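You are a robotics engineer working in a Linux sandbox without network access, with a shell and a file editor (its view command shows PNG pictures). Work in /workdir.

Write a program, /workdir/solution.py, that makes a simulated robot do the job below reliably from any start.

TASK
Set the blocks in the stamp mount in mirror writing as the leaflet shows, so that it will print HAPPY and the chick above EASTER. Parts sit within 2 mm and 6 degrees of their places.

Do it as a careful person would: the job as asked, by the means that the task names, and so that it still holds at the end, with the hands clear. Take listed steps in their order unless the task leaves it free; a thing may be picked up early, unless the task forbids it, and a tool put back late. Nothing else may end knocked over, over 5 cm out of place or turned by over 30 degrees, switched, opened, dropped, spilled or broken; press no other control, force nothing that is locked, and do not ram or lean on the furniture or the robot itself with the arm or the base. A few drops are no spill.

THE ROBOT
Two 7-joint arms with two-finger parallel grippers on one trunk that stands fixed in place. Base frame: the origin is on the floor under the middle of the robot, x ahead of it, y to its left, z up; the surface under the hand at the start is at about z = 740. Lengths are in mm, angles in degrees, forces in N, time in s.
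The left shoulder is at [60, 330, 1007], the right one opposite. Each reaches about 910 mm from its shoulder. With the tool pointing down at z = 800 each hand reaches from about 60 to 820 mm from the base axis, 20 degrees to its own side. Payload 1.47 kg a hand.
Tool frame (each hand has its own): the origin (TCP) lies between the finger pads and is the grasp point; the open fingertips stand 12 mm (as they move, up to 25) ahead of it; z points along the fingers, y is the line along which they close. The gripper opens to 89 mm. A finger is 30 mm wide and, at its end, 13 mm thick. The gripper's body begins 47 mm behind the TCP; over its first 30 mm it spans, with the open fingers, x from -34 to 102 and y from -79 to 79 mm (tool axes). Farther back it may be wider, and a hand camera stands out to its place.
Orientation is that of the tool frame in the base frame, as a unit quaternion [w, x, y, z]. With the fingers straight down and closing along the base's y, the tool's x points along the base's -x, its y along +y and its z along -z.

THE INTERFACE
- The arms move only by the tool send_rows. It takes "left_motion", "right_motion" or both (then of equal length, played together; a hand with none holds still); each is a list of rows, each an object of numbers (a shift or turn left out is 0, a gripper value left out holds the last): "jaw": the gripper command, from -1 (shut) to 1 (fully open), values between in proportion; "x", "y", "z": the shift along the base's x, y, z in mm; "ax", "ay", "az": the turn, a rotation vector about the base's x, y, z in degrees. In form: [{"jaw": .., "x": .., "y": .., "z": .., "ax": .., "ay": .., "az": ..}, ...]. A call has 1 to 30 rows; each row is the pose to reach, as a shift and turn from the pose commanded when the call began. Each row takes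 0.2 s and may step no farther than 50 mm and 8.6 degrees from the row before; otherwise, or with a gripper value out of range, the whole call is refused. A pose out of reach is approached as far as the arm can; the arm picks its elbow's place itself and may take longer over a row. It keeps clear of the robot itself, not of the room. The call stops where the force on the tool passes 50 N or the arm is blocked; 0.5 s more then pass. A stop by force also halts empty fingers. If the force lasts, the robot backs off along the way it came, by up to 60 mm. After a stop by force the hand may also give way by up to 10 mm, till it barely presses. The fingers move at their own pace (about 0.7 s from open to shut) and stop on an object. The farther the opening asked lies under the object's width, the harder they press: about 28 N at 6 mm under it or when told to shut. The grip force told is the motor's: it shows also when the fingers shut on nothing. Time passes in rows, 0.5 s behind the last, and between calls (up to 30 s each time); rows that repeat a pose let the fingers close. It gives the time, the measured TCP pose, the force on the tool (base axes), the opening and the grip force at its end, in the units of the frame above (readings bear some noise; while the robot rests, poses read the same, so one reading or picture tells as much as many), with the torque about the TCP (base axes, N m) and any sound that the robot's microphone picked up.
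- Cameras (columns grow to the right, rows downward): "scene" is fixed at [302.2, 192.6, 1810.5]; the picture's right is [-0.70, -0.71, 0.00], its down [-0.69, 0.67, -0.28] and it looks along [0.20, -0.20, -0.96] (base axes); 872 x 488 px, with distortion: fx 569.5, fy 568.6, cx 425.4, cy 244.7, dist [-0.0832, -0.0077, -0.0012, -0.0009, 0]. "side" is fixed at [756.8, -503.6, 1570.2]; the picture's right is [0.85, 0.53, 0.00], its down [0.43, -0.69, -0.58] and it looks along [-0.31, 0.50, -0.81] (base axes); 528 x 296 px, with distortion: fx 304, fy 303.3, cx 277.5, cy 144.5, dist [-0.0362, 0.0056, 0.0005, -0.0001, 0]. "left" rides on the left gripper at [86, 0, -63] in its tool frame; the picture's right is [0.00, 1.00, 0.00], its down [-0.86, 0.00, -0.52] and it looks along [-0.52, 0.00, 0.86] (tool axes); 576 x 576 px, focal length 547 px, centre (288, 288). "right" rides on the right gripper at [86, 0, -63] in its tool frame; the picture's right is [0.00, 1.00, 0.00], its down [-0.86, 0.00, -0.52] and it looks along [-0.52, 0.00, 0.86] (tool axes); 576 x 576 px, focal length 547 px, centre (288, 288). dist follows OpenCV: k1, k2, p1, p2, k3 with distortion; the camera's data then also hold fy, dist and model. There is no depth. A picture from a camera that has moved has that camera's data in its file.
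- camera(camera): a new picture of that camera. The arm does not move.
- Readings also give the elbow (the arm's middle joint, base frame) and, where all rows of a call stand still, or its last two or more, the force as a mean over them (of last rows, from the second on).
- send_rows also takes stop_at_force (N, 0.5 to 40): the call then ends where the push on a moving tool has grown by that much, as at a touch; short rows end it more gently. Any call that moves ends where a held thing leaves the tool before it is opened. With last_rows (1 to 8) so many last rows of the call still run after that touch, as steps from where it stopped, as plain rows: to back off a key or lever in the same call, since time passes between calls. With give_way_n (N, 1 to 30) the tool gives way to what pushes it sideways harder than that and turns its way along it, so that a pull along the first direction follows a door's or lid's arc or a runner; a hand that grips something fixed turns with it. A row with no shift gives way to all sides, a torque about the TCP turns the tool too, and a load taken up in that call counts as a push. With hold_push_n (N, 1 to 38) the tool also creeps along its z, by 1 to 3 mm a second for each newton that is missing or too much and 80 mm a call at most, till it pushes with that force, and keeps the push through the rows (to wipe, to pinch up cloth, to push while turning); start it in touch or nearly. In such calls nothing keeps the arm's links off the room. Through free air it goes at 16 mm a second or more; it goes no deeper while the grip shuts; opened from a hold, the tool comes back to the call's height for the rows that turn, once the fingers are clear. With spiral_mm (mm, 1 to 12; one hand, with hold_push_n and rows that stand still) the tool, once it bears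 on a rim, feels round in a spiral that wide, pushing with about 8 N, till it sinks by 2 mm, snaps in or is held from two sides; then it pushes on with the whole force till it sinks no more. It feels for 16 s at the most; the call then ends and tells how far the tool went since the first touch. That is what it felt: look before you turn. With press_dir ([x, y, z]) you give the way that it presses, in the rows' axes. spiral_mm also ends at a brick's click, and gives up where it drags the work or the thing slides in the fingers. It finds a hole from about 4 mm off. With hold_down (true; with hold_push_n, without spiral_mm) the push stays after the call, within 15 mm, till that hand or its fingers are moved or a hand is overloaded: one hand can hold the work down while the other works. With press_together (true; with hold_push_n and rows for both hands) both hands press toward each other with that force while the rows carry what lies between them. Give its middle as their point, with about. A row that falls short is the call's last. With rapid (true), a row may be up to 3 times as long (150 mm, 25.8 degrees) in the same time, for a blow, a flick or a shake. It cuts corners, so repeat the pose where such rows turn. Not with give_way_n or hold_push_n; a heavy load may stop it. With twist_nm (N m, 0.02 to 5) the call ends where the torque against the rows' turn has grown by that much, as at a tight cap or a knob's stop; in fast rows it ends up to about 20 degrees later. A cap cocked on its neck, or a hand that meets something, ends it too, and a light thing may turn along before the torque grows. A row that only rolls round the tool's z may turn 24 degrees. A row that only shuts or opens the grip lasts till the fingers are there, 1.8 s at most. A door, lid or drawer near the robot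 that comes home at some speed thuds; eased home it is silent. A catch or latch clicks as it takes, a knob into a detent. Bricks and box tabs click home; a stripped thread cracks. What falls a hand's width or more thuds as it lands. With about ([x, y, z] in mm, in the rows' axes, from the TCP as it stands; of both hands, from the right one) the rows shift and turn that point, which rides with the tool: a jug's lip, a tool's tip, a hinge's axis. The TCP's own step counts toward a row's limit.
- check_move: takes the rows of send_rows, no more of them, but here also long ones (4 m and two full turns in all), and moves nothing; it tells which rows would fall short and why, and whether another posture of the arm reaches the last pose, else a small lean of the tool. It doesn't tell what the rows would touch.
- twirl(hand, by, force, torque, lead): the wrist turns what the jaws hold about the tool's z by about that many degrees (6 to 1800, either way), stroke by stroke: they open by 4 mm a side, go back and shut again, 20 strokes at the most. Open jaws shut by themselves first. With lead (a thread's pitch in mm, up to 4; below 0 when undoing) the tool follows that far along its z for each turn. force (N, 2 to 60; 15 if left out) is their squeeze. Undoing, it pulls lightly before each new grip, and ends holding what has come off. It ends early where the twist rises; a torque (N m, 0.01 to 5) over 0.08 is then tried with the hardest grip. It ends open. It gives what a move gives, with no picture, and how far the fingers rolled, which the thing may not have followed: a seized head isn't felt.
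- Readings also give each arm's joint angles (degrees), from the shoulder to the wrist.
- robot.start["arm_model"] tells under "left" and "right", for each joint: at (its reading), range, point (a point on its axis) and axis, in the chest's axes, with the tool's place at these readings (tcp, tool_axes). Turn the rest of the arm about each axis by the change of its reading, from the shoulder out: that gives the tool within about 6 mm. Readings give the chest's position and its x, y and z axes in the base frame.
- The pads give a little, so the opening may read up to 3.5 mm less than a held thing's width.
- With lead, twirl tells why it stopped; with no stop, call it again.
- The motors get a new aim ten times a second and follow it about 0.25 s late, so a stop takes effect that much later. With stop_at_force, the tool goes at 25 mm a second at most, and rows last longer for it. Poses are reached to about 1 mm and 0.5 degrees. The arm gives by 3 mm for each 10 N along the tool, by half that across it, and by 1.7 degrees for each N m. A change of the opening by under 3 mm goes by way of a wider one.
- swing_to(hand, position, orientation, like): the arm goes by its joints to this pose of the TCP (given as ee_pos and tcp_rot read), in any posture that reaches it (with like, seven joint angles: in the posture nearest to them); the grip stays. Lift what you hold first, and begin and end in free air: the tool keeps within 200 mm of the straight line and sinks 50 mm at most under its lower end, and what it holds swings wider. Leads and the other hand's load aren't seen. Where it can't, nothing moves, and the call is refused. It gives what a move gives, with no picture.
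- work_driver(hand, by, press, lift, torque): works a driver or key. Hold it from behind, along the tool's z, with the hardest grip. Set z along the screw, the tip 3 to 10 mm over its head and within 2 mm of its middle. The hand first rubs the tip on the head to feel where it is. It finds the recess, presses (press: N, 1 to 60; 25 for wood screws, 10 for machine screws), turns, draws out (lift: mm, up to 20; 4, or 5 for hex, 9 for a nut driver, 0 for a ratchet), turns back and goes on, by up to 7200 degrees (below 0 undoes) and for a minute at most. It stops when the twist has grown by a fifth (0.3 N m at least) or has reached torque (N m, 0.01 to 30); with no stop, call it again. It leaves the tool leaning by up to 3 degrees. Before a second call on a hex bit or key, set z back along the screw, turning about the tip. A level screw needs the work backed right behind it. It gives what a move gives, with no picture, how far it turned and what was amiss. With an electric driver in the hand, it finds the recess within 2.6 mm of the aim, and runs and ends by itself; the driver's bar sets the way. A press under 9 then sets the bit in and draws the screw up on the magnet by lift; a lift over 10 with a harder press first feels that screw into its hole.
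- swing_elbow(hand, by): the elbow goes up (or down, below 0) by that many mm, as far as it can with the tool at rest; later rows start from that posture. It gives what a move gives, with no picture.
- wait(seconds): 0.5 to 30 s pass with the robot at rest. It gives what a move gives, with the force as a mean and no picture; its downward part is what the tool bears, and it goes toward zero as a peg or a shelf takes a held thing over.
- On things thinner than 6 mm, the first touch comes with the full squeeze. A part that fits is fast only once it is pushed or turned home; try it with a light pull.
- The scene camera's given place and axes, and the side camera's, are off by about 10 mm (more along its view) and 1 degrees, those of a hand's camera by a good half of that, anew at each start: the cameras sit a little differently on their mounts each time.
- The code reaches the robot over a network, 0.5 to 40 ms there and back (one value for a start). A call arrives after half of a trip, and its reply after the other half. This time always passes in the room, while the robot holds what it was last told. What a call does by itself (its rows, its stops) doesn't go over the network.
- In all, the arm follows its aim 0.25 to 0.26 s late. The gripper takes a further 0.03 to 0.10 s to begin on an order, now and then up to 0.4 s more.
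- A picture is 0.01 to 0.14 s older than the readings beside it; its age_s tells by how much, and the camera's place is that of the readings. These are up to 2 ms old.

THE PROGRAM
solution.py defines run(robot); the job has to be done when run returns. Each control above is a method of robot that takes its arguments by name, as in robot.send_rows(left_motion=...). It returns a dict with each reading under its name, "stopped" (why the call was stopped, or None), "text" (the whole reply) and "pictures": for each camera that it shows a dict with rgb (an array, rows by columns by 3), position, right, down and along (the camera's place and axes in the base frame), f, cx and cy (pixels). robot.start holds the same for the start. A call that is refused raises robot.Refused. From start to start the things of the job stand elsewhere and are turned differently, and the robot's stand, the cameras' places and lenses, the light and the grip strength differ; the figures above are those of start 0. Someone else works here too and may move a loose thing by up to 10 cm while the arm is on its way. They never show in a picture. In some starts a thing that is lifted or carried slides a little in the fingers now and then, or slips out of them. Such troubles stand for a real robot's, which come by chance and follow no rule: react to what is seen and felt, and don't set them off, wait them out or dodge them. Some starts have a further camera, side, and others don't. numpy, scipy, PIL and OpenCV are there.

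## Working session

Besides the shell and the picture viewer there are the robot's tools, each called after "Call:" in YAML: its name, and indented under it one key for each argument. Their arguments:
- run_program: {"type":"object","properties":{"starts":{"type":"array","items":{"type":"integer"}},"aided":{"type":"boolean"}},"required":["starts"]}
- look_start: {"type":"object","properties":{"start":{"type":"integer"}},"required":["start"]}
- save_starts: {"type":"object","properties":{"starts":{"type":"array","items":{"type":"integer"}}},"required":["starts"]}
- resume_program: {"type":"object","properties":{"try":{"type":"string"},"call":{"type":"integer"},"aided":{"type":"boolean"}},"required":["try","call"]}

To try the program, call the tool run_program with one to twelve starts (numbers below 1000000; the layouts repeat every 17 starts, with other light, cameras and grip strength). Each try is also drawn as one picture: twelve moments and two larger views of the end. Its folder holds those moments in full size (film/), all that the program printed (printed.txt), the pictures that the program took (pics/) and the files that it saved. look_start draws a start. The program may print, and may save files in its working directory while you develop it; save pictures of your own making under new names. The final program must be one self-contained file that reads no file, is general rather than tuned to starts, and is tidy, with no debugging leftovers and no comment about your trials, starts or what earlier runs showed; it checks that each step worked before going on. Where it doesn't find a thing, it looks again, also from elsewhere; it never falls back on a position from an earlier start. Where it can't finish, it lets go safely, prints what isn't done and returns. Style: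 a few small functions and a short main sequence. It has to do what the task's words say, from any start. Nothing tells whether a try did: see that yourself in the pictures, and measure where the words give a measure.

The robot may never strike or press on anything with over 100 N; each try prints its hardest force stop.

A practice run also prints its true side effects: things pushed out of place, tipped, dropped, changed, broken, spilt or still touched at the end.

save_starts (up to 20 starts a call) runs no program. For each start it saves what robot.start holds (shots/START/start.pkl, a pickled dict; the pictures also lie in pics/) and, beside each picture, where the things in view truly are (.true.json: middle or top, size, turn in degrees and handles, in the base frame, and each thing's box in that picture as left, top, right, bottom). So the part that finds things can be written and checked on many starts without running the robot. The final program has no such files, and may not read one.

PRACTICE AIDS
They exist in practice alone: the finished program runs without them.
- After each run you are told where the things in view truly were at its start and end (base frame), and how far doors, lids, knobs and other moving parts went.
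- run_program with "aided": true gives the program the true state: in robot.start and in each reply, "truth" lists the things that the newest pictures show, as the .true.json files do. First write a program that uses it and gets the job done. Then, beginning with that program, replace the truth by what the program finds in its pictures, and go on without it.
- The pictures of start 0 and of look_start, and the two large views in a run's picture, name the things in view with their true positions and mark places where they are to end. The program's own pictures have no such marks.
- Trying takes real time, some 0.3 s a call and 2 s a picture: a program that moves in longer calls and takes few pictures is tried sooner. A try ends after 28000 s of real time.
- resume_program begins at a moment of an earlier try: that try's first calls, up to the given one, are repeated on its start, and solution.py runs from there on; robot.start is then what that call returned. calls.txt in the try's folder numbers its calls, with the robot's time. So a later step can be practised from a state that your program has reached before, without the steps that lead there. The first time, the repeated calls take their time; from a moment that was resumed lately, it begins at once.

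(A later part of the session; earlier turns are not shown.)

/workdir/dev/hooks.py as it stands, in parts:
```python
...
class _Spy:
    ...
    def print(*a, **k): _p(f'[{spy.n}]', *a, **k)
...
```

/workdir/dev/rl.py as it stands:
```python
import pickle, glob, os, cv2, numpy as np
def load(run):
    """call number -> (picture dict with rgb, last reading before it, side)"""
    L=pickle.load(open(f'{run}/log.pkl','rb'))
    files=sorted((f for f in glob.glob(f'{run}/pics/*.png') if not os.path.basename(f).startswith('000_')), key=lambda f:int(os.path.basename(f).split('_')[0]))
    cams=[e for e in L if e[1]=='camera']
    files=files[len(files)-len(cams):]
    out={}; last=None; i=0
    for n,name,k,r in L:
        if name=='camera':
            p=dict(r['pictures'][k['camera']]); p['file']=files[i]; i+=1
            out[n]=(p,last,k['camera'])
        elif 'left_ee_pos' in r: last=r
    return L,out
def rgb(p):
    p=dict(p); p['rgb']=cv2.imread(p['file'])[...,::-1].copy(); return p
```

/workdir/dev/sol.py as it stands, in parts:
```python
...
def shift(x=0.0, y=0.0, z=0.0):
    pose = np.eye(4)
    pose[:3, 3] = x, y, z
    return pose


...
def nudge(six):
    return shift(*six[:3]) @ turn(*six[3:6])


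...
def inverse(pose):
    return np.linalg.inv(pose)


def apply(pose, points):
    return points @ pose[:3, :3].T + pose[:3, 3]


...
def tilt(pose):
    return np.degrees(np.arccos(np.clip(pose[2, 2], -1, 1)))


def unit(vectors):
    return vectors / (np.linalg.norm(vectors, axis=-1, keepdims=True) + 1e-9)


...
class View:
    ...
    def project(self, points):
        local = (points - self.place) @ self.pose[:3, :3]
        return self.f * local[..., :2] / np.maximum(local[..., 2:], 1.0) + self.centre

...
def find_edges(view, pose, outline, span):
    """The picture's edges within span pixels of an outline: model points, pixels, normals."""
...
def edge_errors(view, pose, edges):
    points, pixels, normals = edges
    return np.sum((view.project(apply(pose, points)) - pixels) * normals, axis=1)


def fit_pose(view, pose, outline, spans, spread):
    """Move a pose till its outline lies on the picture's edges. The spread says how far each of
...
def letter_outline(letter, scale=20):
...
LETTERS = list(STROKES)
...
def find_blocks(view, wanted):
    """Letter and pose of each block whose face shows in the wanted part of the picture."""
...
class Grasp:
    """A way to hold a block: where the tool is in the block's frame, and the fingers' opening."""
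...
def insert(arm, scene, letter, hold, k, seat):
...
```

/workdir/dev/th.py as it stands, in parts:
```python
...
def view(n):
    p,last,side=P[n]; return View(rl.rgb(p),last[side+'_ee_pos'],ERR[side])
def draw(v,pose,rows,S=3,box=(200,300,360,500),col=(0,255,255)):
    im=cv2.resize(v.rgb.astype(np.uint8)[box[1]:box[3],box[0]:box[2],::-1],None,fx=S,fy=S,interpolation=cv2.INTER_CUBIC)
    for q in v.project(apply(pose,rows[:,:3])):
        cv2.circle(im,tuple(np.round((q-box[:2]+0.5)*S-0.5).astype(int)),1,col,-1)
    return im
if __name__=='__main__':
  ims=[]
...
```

View /workdir/v/h.png

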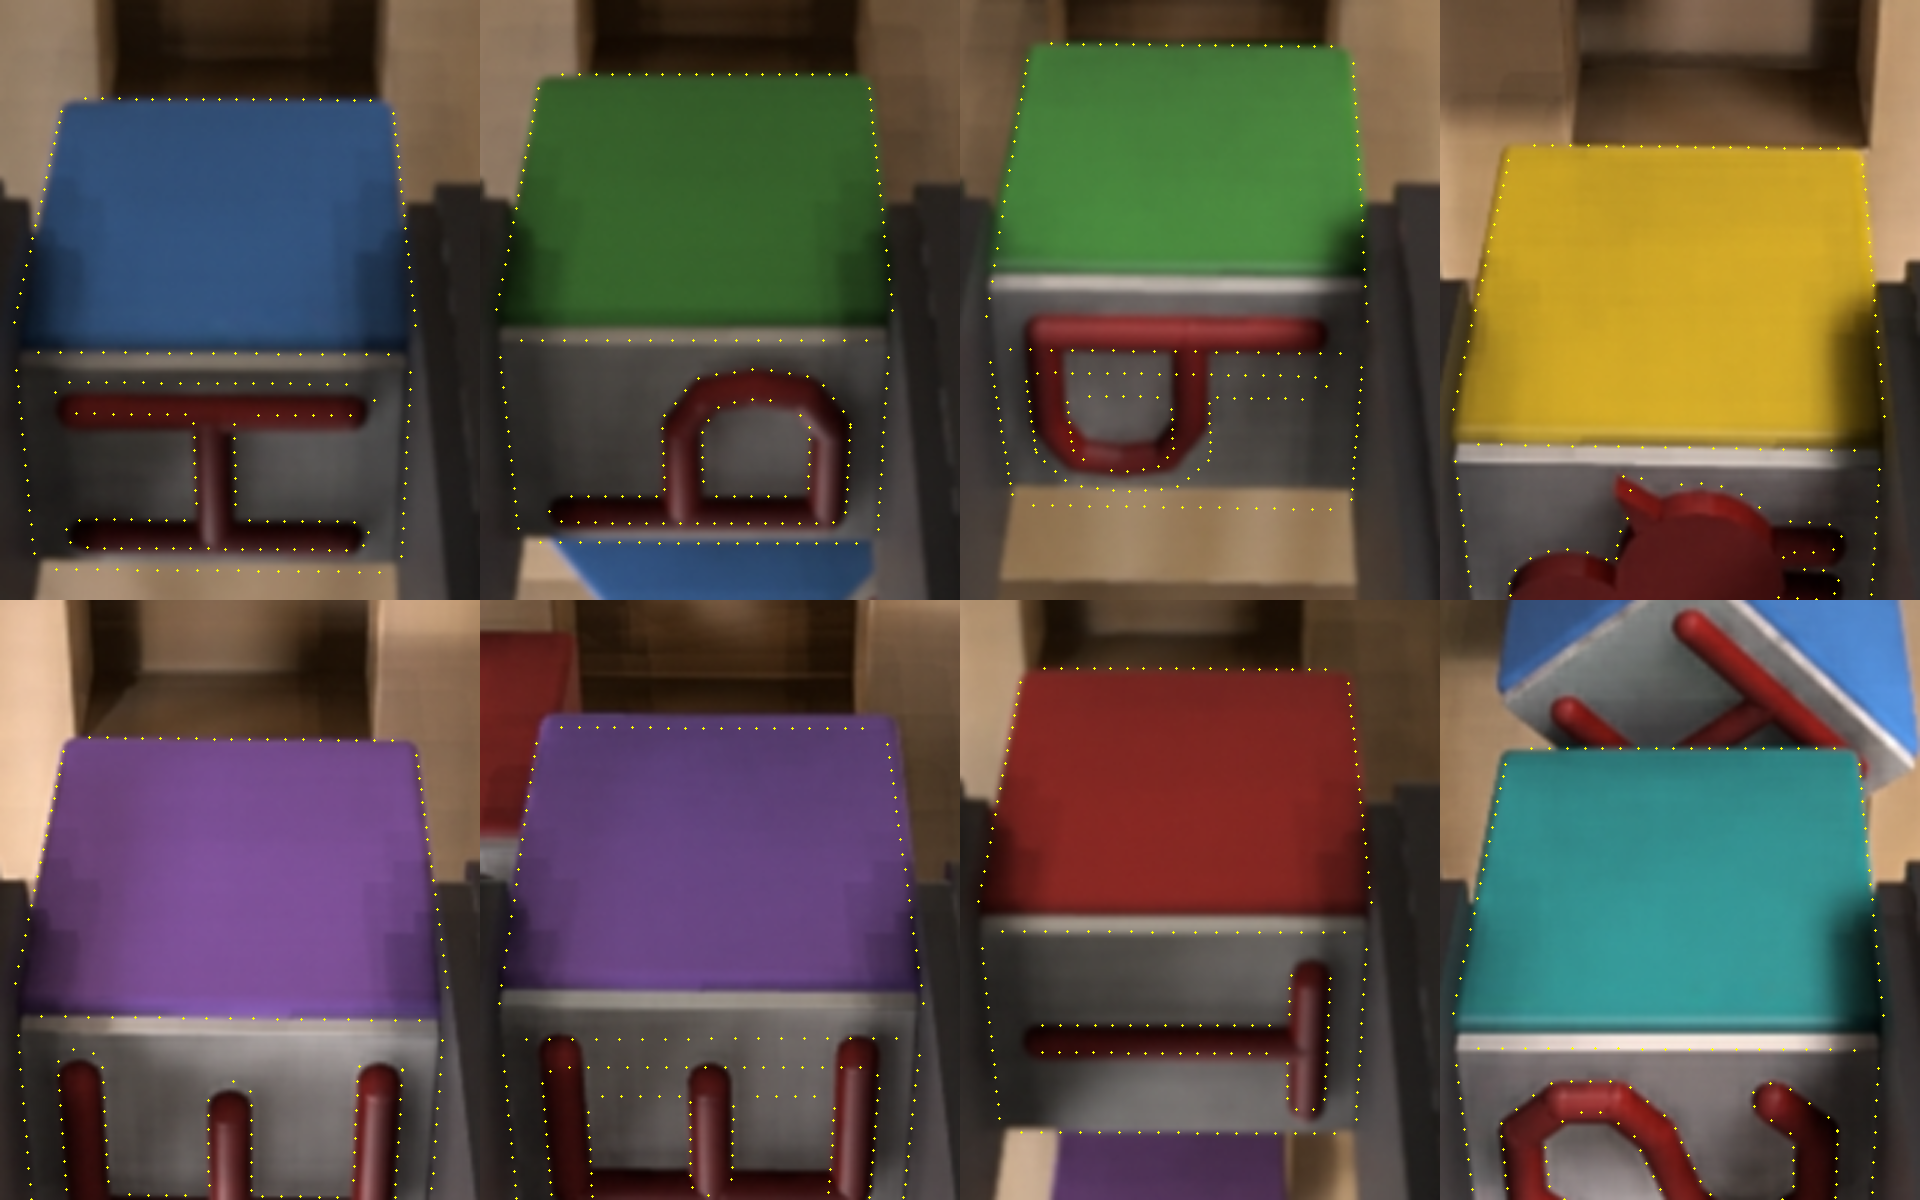

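```bash
cd /workdir; python3 - <<'EOF'
import sys; sys.path.insert(0,'dev')
import rl,cv2,numpy as np,json
L,P=rl.load('runs/005_start0')
def crop(n,x,y,s=190,S=5):
    im=cv2.imread(P[n][0]['file']); im=cv2.copyMakeBorder(im,100,100,100,100,cv2.BORDER_CONSTANT)
    return cv2.resize(im[y+100:y+100+s,x+100:x+100+s],None,fx=S,fy=S,interpolation=cv2.INTER_CUBIC)
a=np.hstack([crop(100,160,20),crop(131,225,80)]); b=np.hstack([crop(153,385,280),crop(100,185,160)])
cv2.imwrite('v/z.png',np.vstack([a,b]))
t=json.load(open('shots/0/pics/000_scene.true.json')); print(t if isinstance(t,list) else t.keys()); 
EOF
```

```text
dict_keys(['time_s', 'things'])
```

View /workdir/v/z.png

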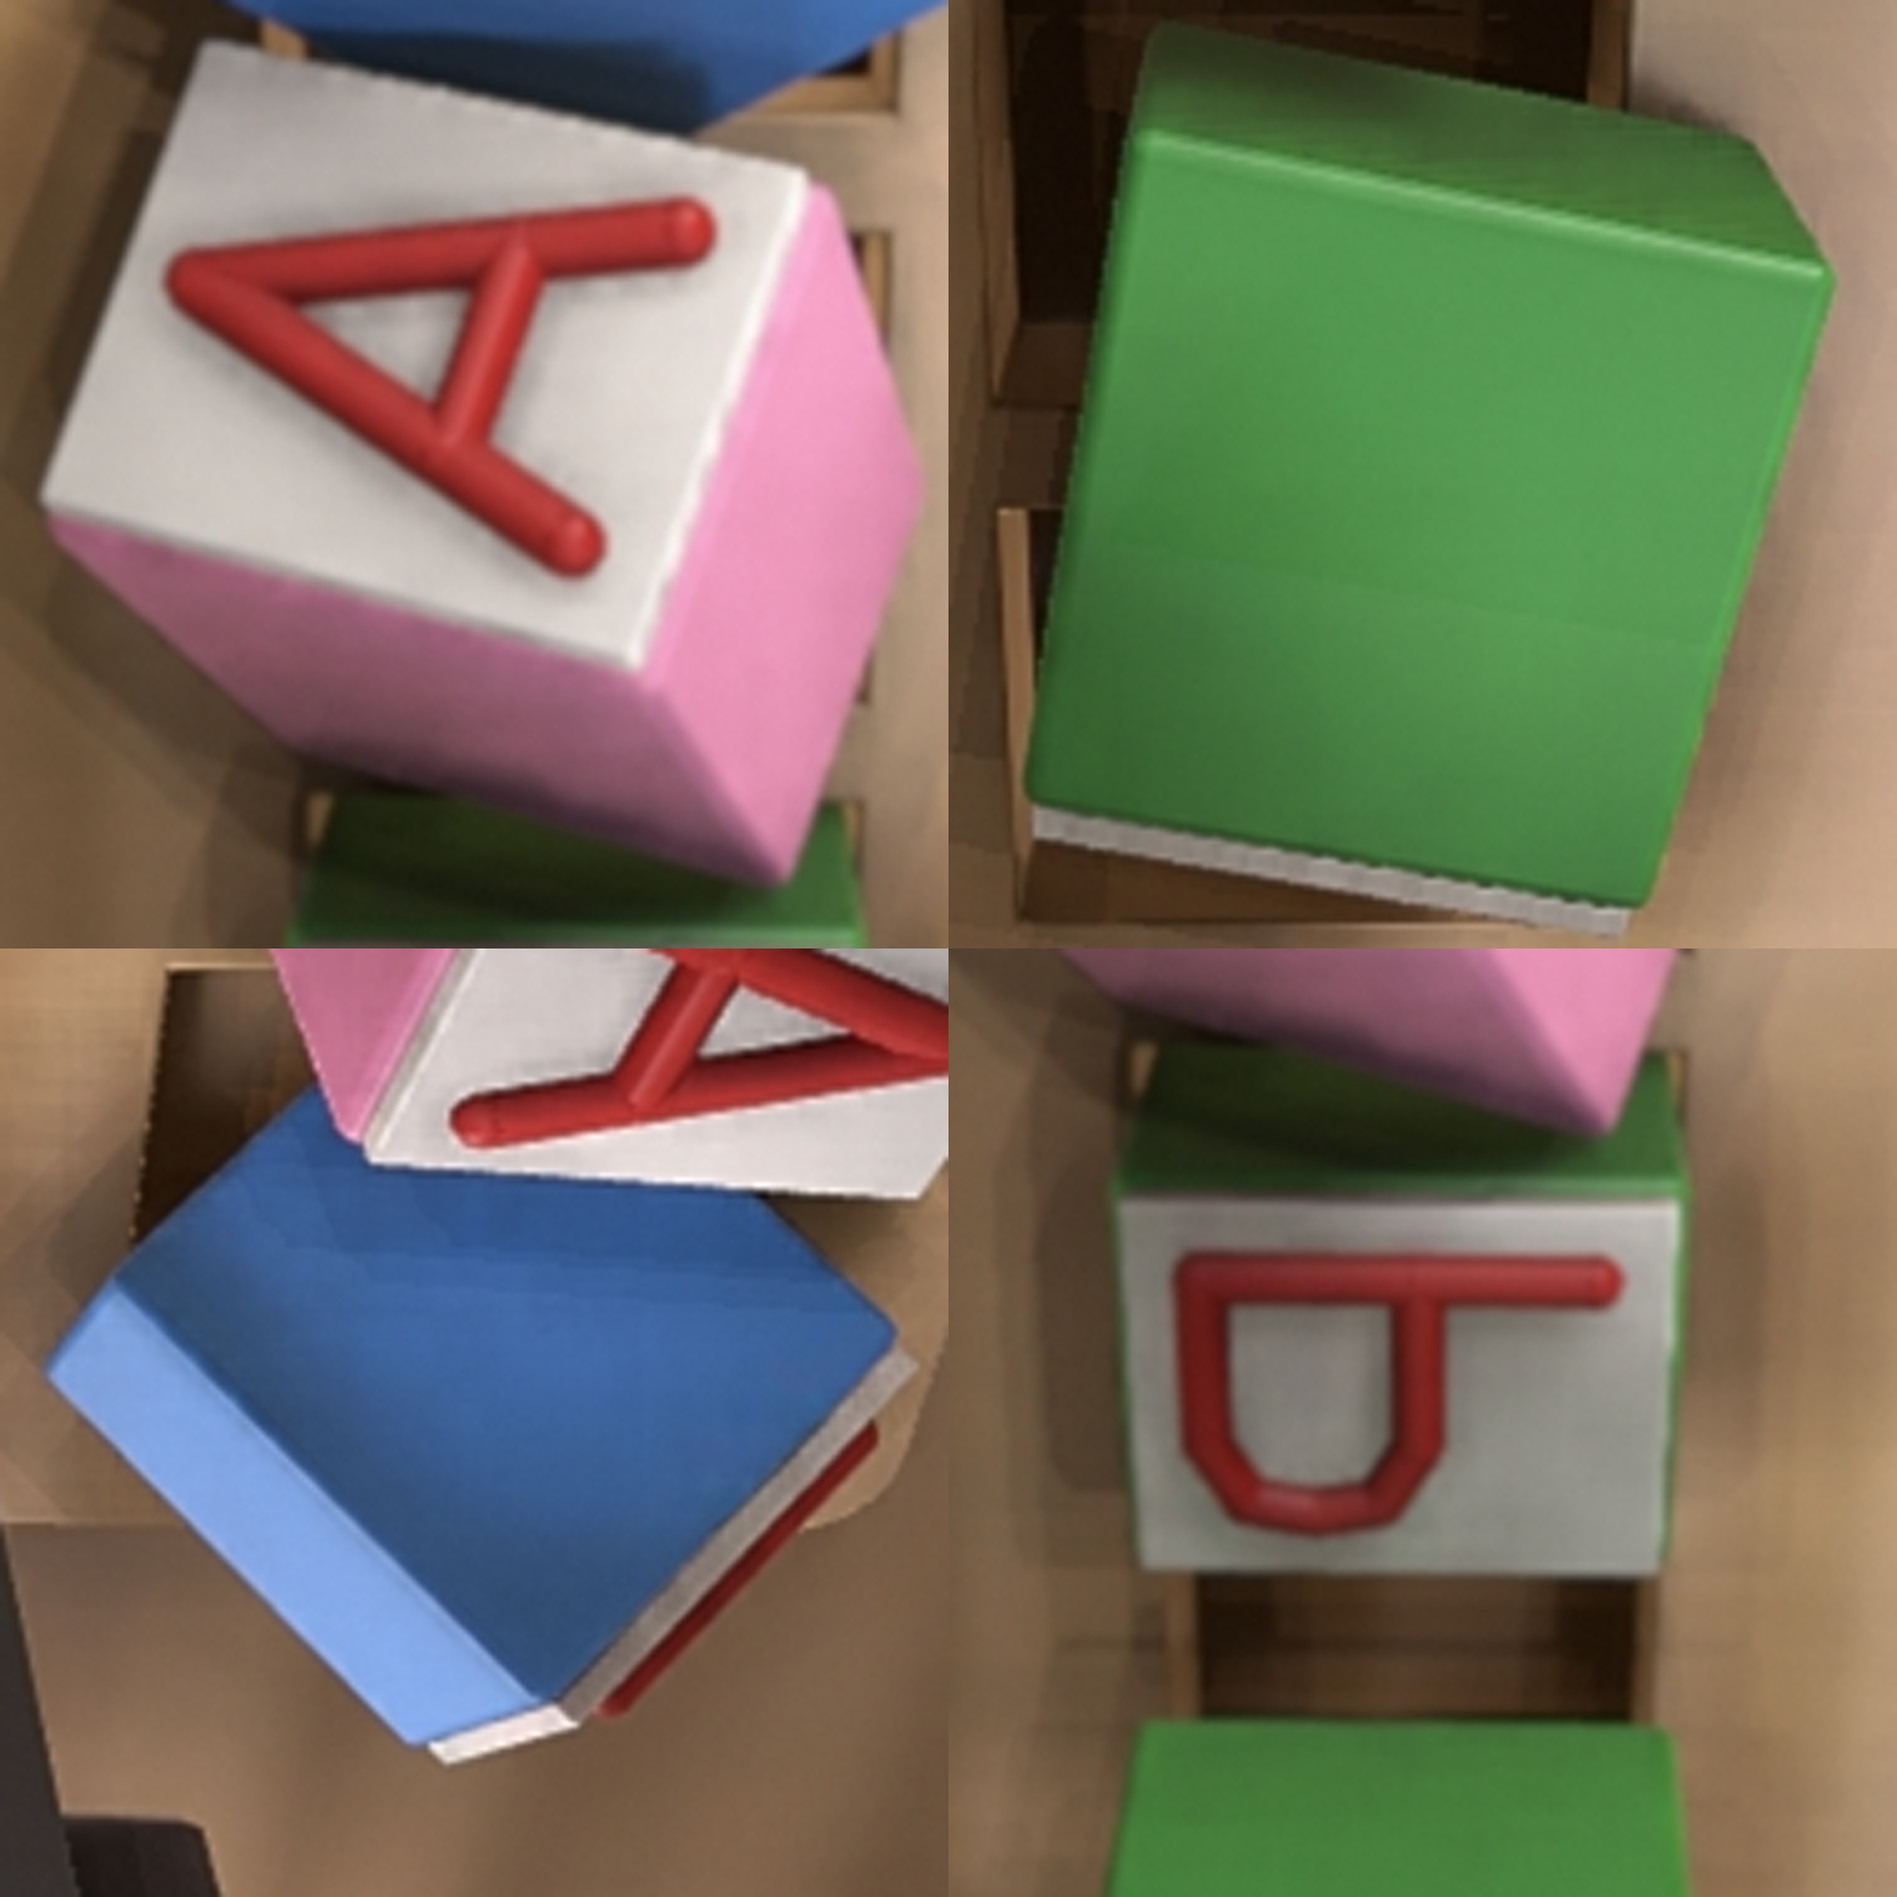

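```bash
cd /workdir; python3 - <<'EOF'
import json
t=json.load(open('shots/0/pics/000_scene.true.json'))
for x in t['things']: print(x)
EOF
ls runs; ls runs/004*/ ; cat dev/tc.py
```

```text
{'name': 'letter block', 'centre': [649.0, 40.0, 764.0], 'size': [21.0, 27.0, 31.0], 'yaw': 15.0, 'tilt': 0, 'foot_top_z': [748.0, 779.0], 'box': [357, 209, 374, 229]}
{'name': 'letter block', 'centre': [651.0, 197.0, 764.0], 'size': [21.0, 27.0, 32.0], 'yaw': -146.0, 'tilt': 0, 'foot_top_z': [748.0, 780.0], 'box': [294, 264, 312, 282]}
{'name': 'letter block', 'centre': [382.0, 21.0, 764.0], 'size': [21.0, 27.0, 32.0], 'yaw': 82.0, 'tilt': 0, 'foot_top_z': [748.0, 780.0], 'box': [461, 301, 479, 321]}
{'name': 'letter block', 'centre': [603.0, 363.0, 764.0], 'size': [21.0, 27.0, 32.0], 'yaw': -49.0, 'tilt': 0, 'foot_top_z': [748.0, 780.0], 'box': [241, 345, 262, 359]}
{'name': 'letter block', 'centre': [601.0, 39.0, 764.0], 'size': [21.0, 27.0, 32.0], 'yaw': -28.0, 'tilt': 0, 'foot_top_z': [748.0, 780.0], 'box': [374, 227, 391, 245]}
{'name': 'chick picture block', 'centre': [540.0, -102.0, 764.0], 'size': [21.0, 27.0, 31.0], 'yaw': -92.0, 'tilt': 0, 'foot_top_z': [748.0, 779.0], 'box': [449, 199, 466, 220]}
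{'name': 'letter block', 'centre': [346.0, -100.0, 756.0], 'size': [21.0, 27.0, 31.0], 'yaw': 169.0, 'tilt': 0, 'foot_top_z': [740.0, 771.0], 'box': [518, 272, 538, 291]}
{'name': 'letter block', 'centre': [501.0, 224.0, 764.0], 'size': [21.0, 27.0, 32.0], 'yaw': -60.0, 'tilt': 0, 'foot_top_z': [748.0, 780.0]}
{'name': 'letter block', 'centre': [618.0, -172.0, 764.0], 'size': [21.0, 27.0, 32.0], 'yaw': 17.0, 'tilt': 0, 'foot_top_z': [748.0, 780.0], 'box': [447, 149, 463, 170]}
{'name': 'letter block', 'centre': [394.0, 68.0, 764.0], 'size': [21.0, 27.0, 31.0], 'yaw': 51.0, 'tilt': 0, 'foot_top_z': [748.0, 779.0], 'box': [441, 316, 454, 333]}
{'name': 'letter block', 'centre': [665.0, -297.0, 764.0], 'size': [21.0, 27.0, 31.0], 'yaw': 117.0, 'tilt': 0, 'foot_top_z': [748.0, 779.0], 'box': [474, 97, 491, 116]}
{'name': 'letter block', 'centre': [692.0, 216.0, 764.0], 'size': [21.0, 27.0, 32.0], 'yaw': -4.0, 'tilt': 0, 'foot_top_z': [748.0, 780.0], 'box': [271, 255, 292, 274]}
{'name': 'stamp mount', 'centre': [500.0, 25.0, 767.0], 'size': [190.0, 120.0, 38.0], 'yaw': -90.0, 'tilt': 0, 'foot_top_z': [748.0, 786.0], 'box': [366, 210, 482, 325]}
{'name': 'stamp parts board', 'centre': [530.0, 25.0, 748.0], 'size': [840.0, 340.0, 16.0], 'yaw': -90.0, 'tilt': 0, 'foot_top_z': [740.0, 756.0], 'box': [189, 74, 621, 432]}
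002_start0
003_start0
004_start0
005_start0
calls.txt
film
film.png
log.pkl
pics
printed.txt
solution.py
import sys; sys.path.append('dev')
from tv import *
np.set_printoptions(precision=2)
L=pickle.load(open('runs/004_start0/log.pkl','rb'))
def mk(l,e): return View(l[2]['pictures'][l[1]],l[3][l[1]+'_ee_pos'],e)
E={}
for tag,h in(('mount','right'),('lmount','left')):
    S=[]
    for l in L:
        if l[0]==tag:
            v=mk(l,np.zeros(7)); p=find_mount(v,MOUNT_OUTLINE); print(None if p is None else p[:3,3])
            if p is not None: S.append((v,p))
    t=time.time(); e,m,r=calibrate(S,MOUNT_OUTLINE); print(e,m[:3,3],turn_between(np.eye(4),m),r,time.time()-t); E[h]=e
R={}
for l in L:
    if l[0][0]=='g':
        v=mk(l,E[l[1]]); t=time.time()
        for k,p in find_blocks(v,lambda px:np.linalg.norm(px-288)<60):
            q,s=fit_pose(v,p,block_outline(k),(2,1.5),[20,20,20,10,10,10])
            print(k,p[:3,3],f'{heading(p[:3,0]):.1f} {tilt(p):.1f} free',q[:3,3],turn_between(p,q),f'{s:.2f} lik {likeness(v,p,k):.2f} {time.time()-t:.1f}s')
```

```bash
cd /workdir; cat > dev/fitgeo.py <<'EOF'
import sys; sys.path.insert(0,'dev')
from th import *
import pickle
def box_edges(n=14):
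    rows=[]
    for s in map(np.array,itertools.product((-1,0,1),repeat=3)):
        if np.count_nonzero(s)==2:
            for t in np.linspace(-0.85,0.85,n): rows.append(np.r_[s+t*(s==0),s==0,s,0])
    return np.array(rows,float)
BE=box_edges()
def rounded(rows,eye,r):
    n=unit(np.cross(rows[:,3:6],rows[:,:3]-eye)); n*=np.sign(np.sum(n*rows[:,6:9],axis=1))[:,None]
    return n
# params: body top, rho, plate w, plate l, plate top, glyph z, glyph r, gx scale, gy scale, body l, 
P0=np.array([13.6,0.7,9.8,12.8,15.2,15.3,1.32,1,1,13.5,10.5])
GL={k:letter_outline(k) for k in LETTERS}
def model(view,pose,letter,g,sel=None):
    top,rho,pw,pl,pt,gz,gr,sx,sy,bl,bw=g
    eye=apply(inverse(pose),view.place)
    half=np.array([bw,bl,(top+15)/2]); mid=np.array([0,0,(top-15)/2])
    b=BE.copy(); b[:,:3]=b[:,:3]*(half-rho)+mid
    facing=(b[:,6:9]*(eye-mid)-half)/np.linalg.norm(eye)
    keepb=(np.sum(facing>0,axis=1)==1)&(facing.max(axis=1)>0.12)
    b[:,:3]+=rho*rounded(b,eye,rho)
    istop=BE[:,8]==1
    keepb&=~istop
    # body's top edge before the plate / plate's foot
    p=BE[istop].copy(); side=p[:,6:9]*[1,1,0]
    f=np.sum(side*(eye-[0,0,pt]),axis=1)-np.sum(abs(side)*[pw,pl,0],axis=1)
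    front=f>0
    p[:,:3]=p[:,:3]*[pw,pl,0]+np.where(front,top,pt)[:,None]*[0,0,1]; p[:,6:9]=side; p[:,9]=0
    p[front,6:9]+=[0,0,-0.0]
    keepp=np.ones(len(p),bool)
    gl=GL[letter].copy(); gl[:,:3]=(gl[:,:3]-1.325*gl[:,6:9])*[sx,sy,0]+[0,0,gz]
    n=rounded(gl,eye,gr)
    low=gz+gr*n[:,2]<pt
    h=np.clip((pt-gz)/gr,-1,1)
    n[low]=gl[low,6:9]*np.sqrt(1-h*h)+[0,0,h]
    gl[:,:3]+=gr*n; gl[:,9]=0
    rows=np.r_[b,p,gl]; keep=np.r_[keepb,keepp,np.full(len(gl),letter!='*')]
    return rows,keep
if __name__=='__main__':
  items=[]
  for n,l in ((78,'P'),(80,'P'),(219,'T'),(199,'S'),(153,'E'),(155,'E'),(62,'A'),(111,'Y'),(50,'H')):
    v=view(n); best=None
    for qq in (0,2):
      for dx,dz in ((0,0),(-1.5,0),(1.5,0)):
        hold=shift(dx,0,dz)@inverse(Grasp(qq,0,5,12,0).tool)
        def ol(vv,pp): r,k=model(vv,pp,l,P0); return r[k]
        pose,s=fit_pose(v,v.tool@hold,ol,(5,3,2,1.5),[3,3,3,2,2,2])
        if best is None or s>best[0]: best=(s,pose)
    print(n,l,best[0]); items.append((n,v,l,best[1]))
  for n in (41,53,71,91,103,122,134,143,190,209,228,242,100,89,175,65,68):
    v=view(n)
    for l,p in find_blocks(v,lambda px:True):
        if np.linalg.norm(p[:3,3]-v.place)<200 and l!='*':
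            def ol(vv,pp): r,k=model(vv,pp,l,P0); return r[k]
            pose,s=fit_pose(v,p,ol,(3,2,1.5),[3,3,3,5,5,5]); print(n,l,round(s,2),pose[:3,3])
            if s>0.6: items.append((n,v,l,pose))
  g=P0.copy()
  for it in range(4):
    E=[]
    for n,v,l,pose in items:
        rows,keep=model(v,pose,l,g); idx=np.flatnonzero(keep)
        pts,px,nr=find_edges(v,pose,rows[idx],2)
        ii=idx[[np.argmin(np.linalg.norm(rows[idx,:3]-q,axis=1)) for q in pts]]
        E.append((ii,px,nr))
    def res(x):
        out=[]
        for j,((n,v,l,pose),(ii,px,nr)) in enumerate(zip(items,E)):
            pp=pose@nudge(x[11+6*j:17+6*j]); rows,_=model(v,pose,l,x[:11])
            out.append(edge_errors(v,pp,(rows[ii,:3],px,nr)))
        return np.concatenate(out+[(x[9:10]-13.5)*100])
    r=least_squares(res,np.r_[g,np.zeros(6*len(items))],loss='cauchy',f_scale=0.4,max_nfev=12)
    g=r.x[:11]; items=[(n,v,l,pose@nudge(r.x[11+6*j:17+6*j])) for j,(n,v,l,pose) in enumerate(items)]
    print(g.round(3),np.median(abs(r.fun)))
  ims=[]
  for n,v,l,pose in items:
    print(n,l,pose[:3,3],round(tilt(pose),2),(inverse(v.tool)@pose)[:3,3])
    c=v.project(pose[:3,3]).astype(int); c=np.clip(c,100,475)
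    rows,k=model(v,pose,l,g); ims.append(draw(v,pose,rows[k],S=2,box=np.array([c[0]-100,c[1]-100,c[0]+100,c[1]+100])))
  ims=ims[:20]
  while len(ims)%5: ims.append(ims[0]*0)
  cv2.imwrite('v/h.png',np.vstack([np.hstack(ims[i:i+5]) for i in range(0,len(ims),5)]))
EOF
time python3 dev/fitgeo.py
```

```text
78 P 0.9127906976744186
80 P 0.9011627906976745
219 T 0.8367346938775511
199 S 0.8235294117647058
153 E 0.782608695652174
155 E 0.7554347826086957
62 A 0.8509316770186336
111 Y 0.952054794520548
50 H 0.8361581920903954
41 H 0.97 [649.86  40.63 763.53]
53 A 0.86 [500.64 224.34 762.62]
71 P 0.92 [602.69 363.19 762.12]
91 T 0.79 [393.79  68.72 763.62]
91 P 0.96 [381.84  20.86 761.83]
103 Y 0.87 [601.8   39.27 763.75]
122 H 0.83 [524.91 -47.99 796.66]
134 E 0.95 [ 663.95 -297.51  762.11]
143 E 0.81 [346.02 -99.29 754.28]
190 S 0.99 [ 616.8  -171.59  762.47]
190 E 0.98 [ 627.8 -250.4  762.2]
209 T 1.0 [392.51  67.97 762.34]
228 E 0.9 [ 627.44 -249.45  762.17]
242 R 0.91 [690.06 217.21 762.  ]
100 Y 0.97 [602.33  40.25 761.14]
100 A 0.94 [530.14 -17.48 797.38]
100 P 0.76 [527.83  11.32 787.89]
89 P 0.9 [526.5   12.77 787.5 ]
89 Y 0.9 [600.69  39.79 762.2 ]
175 E 0.91 [472.24 -42.09 787.73]
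65 A 0.87 [651.11 197.7  762.66]
65 R 1.0 [691.92 217.67 764.  ]
[13.11  0.55  9.84 12.93 14.66 14.91  1.27  1.02  1.02 13.5  10.52] 0.20583039719323276
[13.12  0.59  9.83 12.94 14.67 14.92  1.27  1.02  1.02 13.5  10.53] 0.20914099716582035
[13.12  0.59  9.83 12.94 14.69 14.93  1.27  1.02  1.02 13.5  10.53] 0.21642568179723026
[13.12  0.56  9.83 12.94 14.69 14.93  1.27  1.02  1.02 13.5  10.53] 0.21475894071541313
78 P [526.07  10.   823.55] 1.66 [-0.36 -0.49 28.95]
80 P [528.49  11.64 805.24] 1.3 [-0.27 -0.44 28.86]
219 T [475.03  38.07 823.65] 0.57 [-0.19 -0.43 29.56]
199 S [476.01  15.69 831.24] 0.85 [-0.9  -0.18 28.36]
153 E [474.44 -44.24 824.39] 0.32 [-0.87 -0.22 29.5 ]
155 E [474.56 -44.38 801.27] 3.51 [-1.04 -0.23 29.53]
62 A [526.75 -16.61 824.5 ] 1.16 [-1.4  -0.38 28.09]
111 Y [528.04  66.13 826.6 ] 1.75 [-2.18 -0.15 27.5 ]
50 H [526.32 -42.96 823.9 ] 1.12 [-2.56 -0.41 28.7 ]
41 H [649.71  40.6  763.57] 0.18 [-0.45 -0.82 94.33]
53 A [500.7  224.16 762.59] 0.28 [ 0.26  0.59 94.21]
71 P [602.99 362.88 761.65] 0.67 [-0.77 -1.77 96.25]
91 T [393.21  68.36 763.03] 2.05 [48.88  4.46 97.69]
91 P [381.77  20.42 761.26] 0.4 [-0.2  -0.14 99.24]
103 Y [601.57  39.44 763.43] 0.76 [ 2.44  1.91 94.1 ]
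122 H [524.97 -47.34 796.19] 56.66 [-52.13  15.91  60.14]
134 E [ 663.69 -296.99  761.29] 0.2 [-2.    1.28 94.6 ]
143 E [345.21 -99.18 753.3 ] 0.8 [-2.15 -0.24 96.7 ]
190 S [ 616.29 -171.74  761.77] 0.19 [ 0.9   0.4  95.33]
190 E [ 627.58 -250.74  761.88] 0.27 [-13.37  78.92  95.01]
209 T [392.68  68.16 762.15] 0.52 [ 3.62  1.65 95.16]
228 E [ 626.91 -249.06  761.29] 0.98 [-4.82  1.18 95.72]
242 R [689.97 217.18 762.21] 0.42 [ 1.15  1.34 94.79]
100 Y [602.43  40.38 761.21] 0.37 [ -0.81 -75.76  91.47]
100 A [530.23 -17.54 797.11] 39.82 [56.81 -3.34 55.52]
100 P [527.59  12.79 786.34] 1.01 [26.49 -0.81 66.33]
89 P [526.52  12.34 787.18] 1.06 [-0.81 -1.02 68.62]
89 Y [601.02  39.51 761.69] 0.07 [26.69 73.24 94.49]
175 E [472.3  -42.72 786.79] 0.48 [-4.97  1.24 71.97]
65 A [650.94 197.56 762.42] 0.04 [  8.97  17.48 109.71]
65 R [691.91 217.42 762.78] 1.89 [ 53.84  25.11 111.06]
real	5m24.305s
user	5m24.760s
sys	0m0.807s
```

View /workdir/v/h.png

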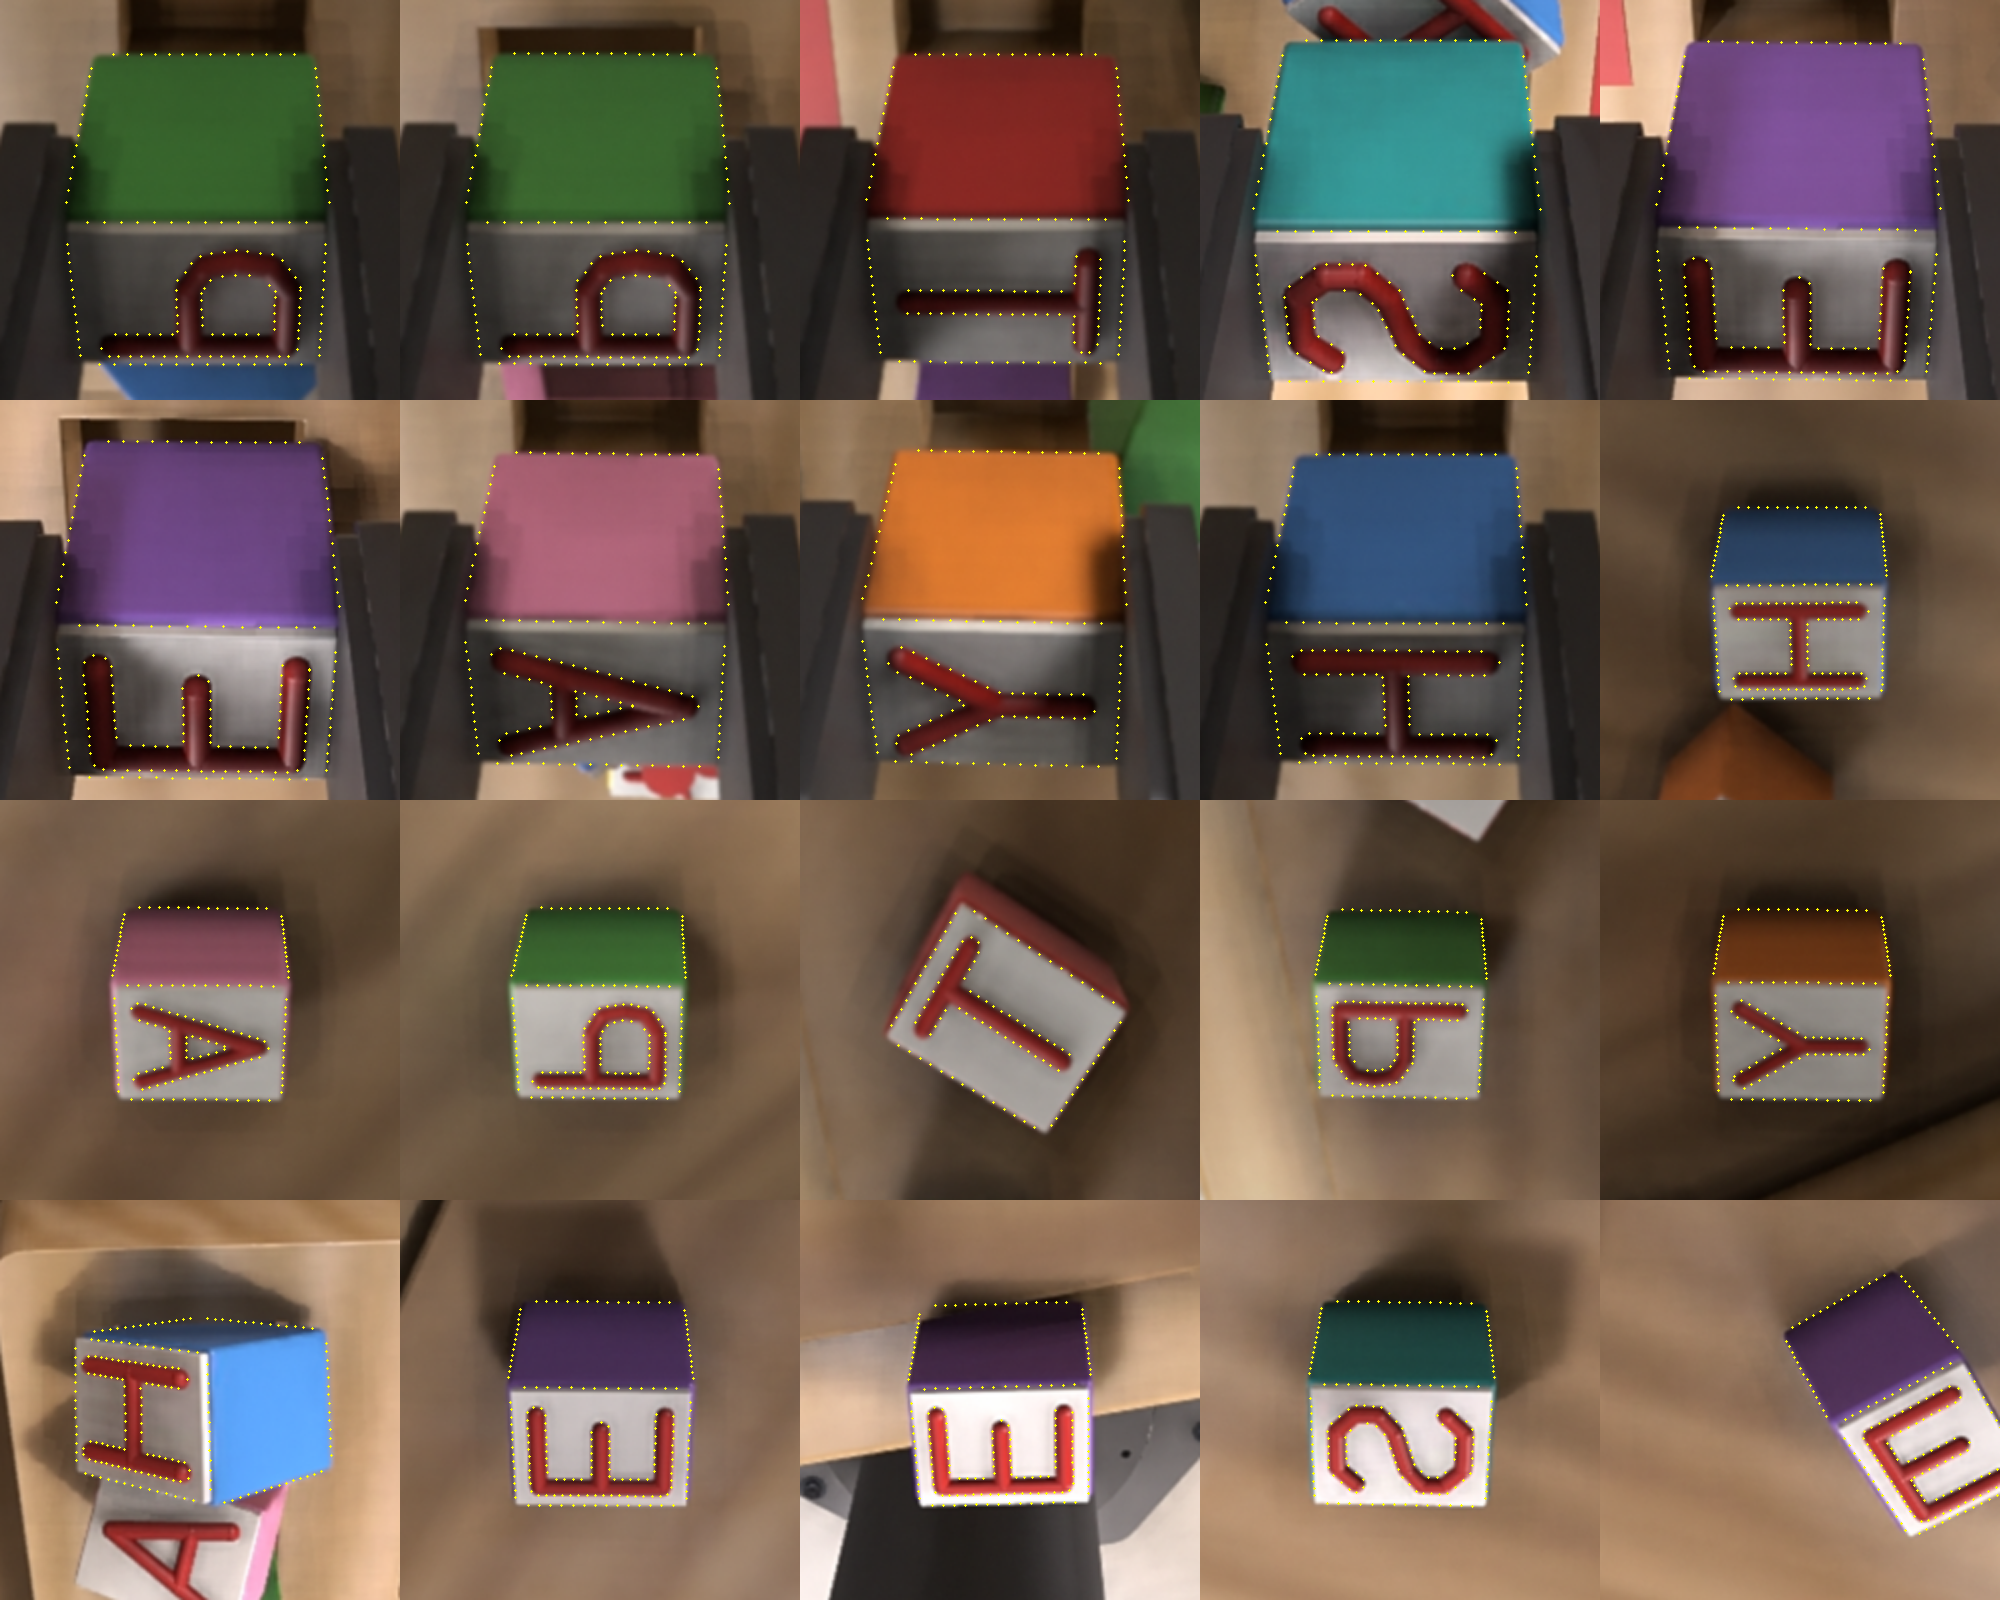

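```bash
cd /workdir; cat dev/tv.py; python3 - <<'EOF'
import pickle
L=pickle.load(open('runs/005_start0/log.pkl','rb'))
for n,name,k,r in L:
    if n in (81,82,83,84,85,86,87,88,138,139,140,141,246,247,248,249) and name!='camera':
        s='right' if 'right_motion' in k else 'left'
        print(n,name,len(k.get(s+'_motion',[])),{a:round(b,1) for a,b in k[s+'_motion'][-1].items()},r['t'],r[s+'_ee_pos'],r[s+'_finger_gap'],r[s+'_gripper_force'],r['stopped'],[x for x in r if 'sound' in x or 'hear' in x])
print(L[139][3]['text'])
EOF
```

```text
import sys,json,pickle,time,glob
import numpy as np, cv2
exec(open('src/a_head.py').read()+open('src/b_vision.py').read())
np.set_printoptions(precision=1,suppress=True,linewidth=150)
def truth(s):
    T=[t for t in json.load(open(f'shots/{s}/pics/000_scene.true.json'))['things'] if 'block' in t['name']]
    assert len(T)==12; return list(zip(TEXT,T))
if __name__=='__main__':
  tot=miss=0
  for s in map(int,sys.argv[1:]) if sys.argv[1:] else range(17):
    d=pickle.load(open(f'shots/{s}/start.pkl','rb')); T=truth(s)
    for h in ('left','right'):
        v=View(d['pictures'][h],d[h+'_ee_pos'],np.r_[np.zeros(6),.4]); t0=time.time(); mx=[t for t in json.load(open(f'shots/{s}/pics/000_scene.true.json'))['things'] if 'mount' in t['name']][0]['centre'][0]; F=find_blocks(v,lambda px:v.on_level(px,778)[0,0]<mx+250); dt=time.time()-t0
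        out=[];used=set()
        for L,p in F:
            px=v.project(apply(p,np.array([0,0,15.])))
            i=np.argmin([np.linalg.norm(v.project(np.array(t['centre'])+[0,0,15.])-px) for _,t in T]); l,t=T[i]
            e=p[:3,3]-t['centre']; dy=(heading(p[:3,0])-t['yaw']+180)%360-180
            if l in 'HS': dy=(dy+90)%180-90
            if np.linalg.norm(v.project(np.array(t['centre'])+[0,0,15.])-px)>25: out.append(f'FALSE {L} {p[:3,3]} {px} tilt {tilt(p):.0f}'); continue
            used.add(i)
            if L!=l or abs(dy)>4 or abs(tilt(p)-t['tilt'])>6 or np.linalg.norm(e)>20: out.append(f'BAD {l}->{L} {e} {dy:.0f} tilt {tilt(p):.0f}')
        for i,(l,t) in enumerate(T):
            px=v.project(np.array(t['centre'])+[0,0,15.])
            if v.holds(px,28):
                tot+=1
                if i not in used: miss+=1; out.append(f'miss {l} {px}')
        print(s,h,len(F),f'{dt:.1f}s',*out,sep=' | ')
  print(tot,miss)
81 send_rows 1 {'x': -1.8, 'y': -0.2, 'z': -1.9, 'ax': -0.0, 'ay': -0.1, 'az': 0.0} 132.8 [525.9, 11.9, 830.9] 27.4 27.5 None []
82 send_rows 1 {'x': 1.1, 'y': -0.2, 'z': 1.3, 'ax': -0.0, 'ay': -0.1, 'az': 0.0} 133.5 [526.7, 12.8, 832.4] 27.4 27.0 None []
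83 send_rows 1 {'x': 0.3, 'y': -1.1, 'z': -0.2, 'ax': -0.0, 'ay': -0.1, 'az': 0.0} 134.2 [526.0, 11.8, 832.7] 27.4 27.7 None []
84 send_rows 1 {'x': 1.0, 'y': -0.1, 'z': -0.5, 'ax': -0.4, 'ay': 0.2, 'az': 0.0} 134.9 [526.7, 11.1, 832.5] 27.4 26.9 None []
85 send_rows 1 {'x': 0.3, 'y': 0.6, 'z': -0.3, 'ax': 0.3, 'ay': 0.2, 'az': -0.4} 135.6 [527.3, 12.1, 831.1] 27.4 27.8 None []
86 send_rows 6 {'x': 0.0, 'y': 0.0, 'z': -20.0, 'ax': 0.0, 'ay': 0.0, 'az': 0.0} 137.4 [526.8, 11.8, 816.5] 27.4 27.7 stopped in row 6 (left hand): the force on the tool changed by as much as was asked; the commanded pose now lies on the row's line, as far along as the tool got []
87 send_rows 3 {'x': 0.0, 'y': 0.0, 'z': 0.0, 'ax': 0.0, 'ay': 0.0, 'az': 0.0} 138.8 [526.8, 11.8, 816.5] 34.0 0.0 None []
88 send_rows 2 {'x': 0.0, 'y': 0.0, 'z': 41.3, 'ax': 0.0, 'ay': 0.0, 'az': 0.0} 139.7 [527.2, 13.1, 855.8] 34.0 0.1 None []
138 send_rows 3 {'x': 0.0, 'y': 0.0, 'z': 0.0, 'ax': 0.0, 'ay': 0.0, 'az': 0.0} 205.4 [664.6, -298.0, 793.6] 26.8 27.0 None []
139 send_rows 3 {'x': 0.0, 'y': 0.0, 'z': 64.2, 'ax': 0.0, 'ay': 0.0, 'az': 0.0} 206.5 [663.3, -297.2, 856.6] 26.8 27.5 None []
140 send_rows 21 {'x': -187.9, 'y': 254.7, 'z': 1.2, 'ax': 0.3, 'ay': -0.1, 'az': 152.9} 208.9 [590.5, -197.6, 857.5] 18.9 0.0 stopped in row 10 (right hand): the held thing left the tool; the commanded pose is now the measured one []
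141 send_rows 8 {'x': -243.5, 'y': 97.8, 'z': 0.3, 'ax': -0.1, 'ay': -0.2, 'az': -7.1} 211.4 [346.6, -101.5, 855.3] 70.0 0.0 None []
246 send_rows 3 {'x': 0.0, 'y': 0.0, 'z': 0.0, 'ax': 0.0, 'ay': 0.0, 'az': 0.0} 374.8 [690.7, 218.1, 790.2] 27.1 27.8 None []
247 send_rows 3 {'x': 0.0, 'y': 0.0, 'z': 67.6, 'ax': 0.0, 'ay': 0.0, 'az': 0.0} 376.3 [692.0, 218.5, 858.4] 19.3 0.2 None []
248 send_rows 12 {'x': -217.0, 'y': -126.1, 'z': -0.6, 'ax': 0.2, 'ay': 0.4, 'az': -86.5} 377.0 [691.7, 220.1, 857.0] 19.3 0.1 stopped in row 2 (left hand): the held thing left the tool; the commanded pose is now the measured one []
249 send_rows 2 {'x': 0.0, 'y': 0.0, 'z': 43.0, 'ax': 0.0, 'ay': 0.0, 'az': 0.0} 377.9 [693.3, 217.9, 903.0] 19.3 0.0 None []
t: 208.9
left_ee_pos: [310.0, 450.2, 979.6]
left_tcp_rot: [-0.001, 0.766, -0.643, 0.0]
left_ft_force: [0.3, 0.4, 0.8]
left_torque: [-0.04, 0.0, 0.01]
left_finger_gap: 36.1
left_gripper_force: 0.0
left_joint angles: [-20.6, -40.1, -4.1, 149.1, -2.8, 70.9, -102.8]
left_elbow: [-79.6, 282.3, 1266.1]
right_ee_pos: [590.5, -197.6, 857.5]
right_tcp_rot: [-0.001, 0.999, -0.032, -0.002]
right_ft_force: [-0.2, 0.5, -0.3]
right_torque: [-0.11, 0.01, 0.01]
right_finger_gap: 18.9
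right_gripper_force: 0.0
right_joint angles: [-34.7, 35.5, 57.2, 105.6, -34.7, 58.6, 40.5]
right_elbow: [240.8, -402.2, 1230.0]
right joints allow a turn about the tool's z of: [150.0, -230.0]
chest position: [-0.3, -0.1, 1006.9]
chest axes: [[1.0, 0.0, 0.0], [0.0, 1.0, -0.0002], [0.0, 0.0002, 1.0]]
stopped in row 10 (right hand): the held thing left the tool; the commanded pose is now the measured one
```

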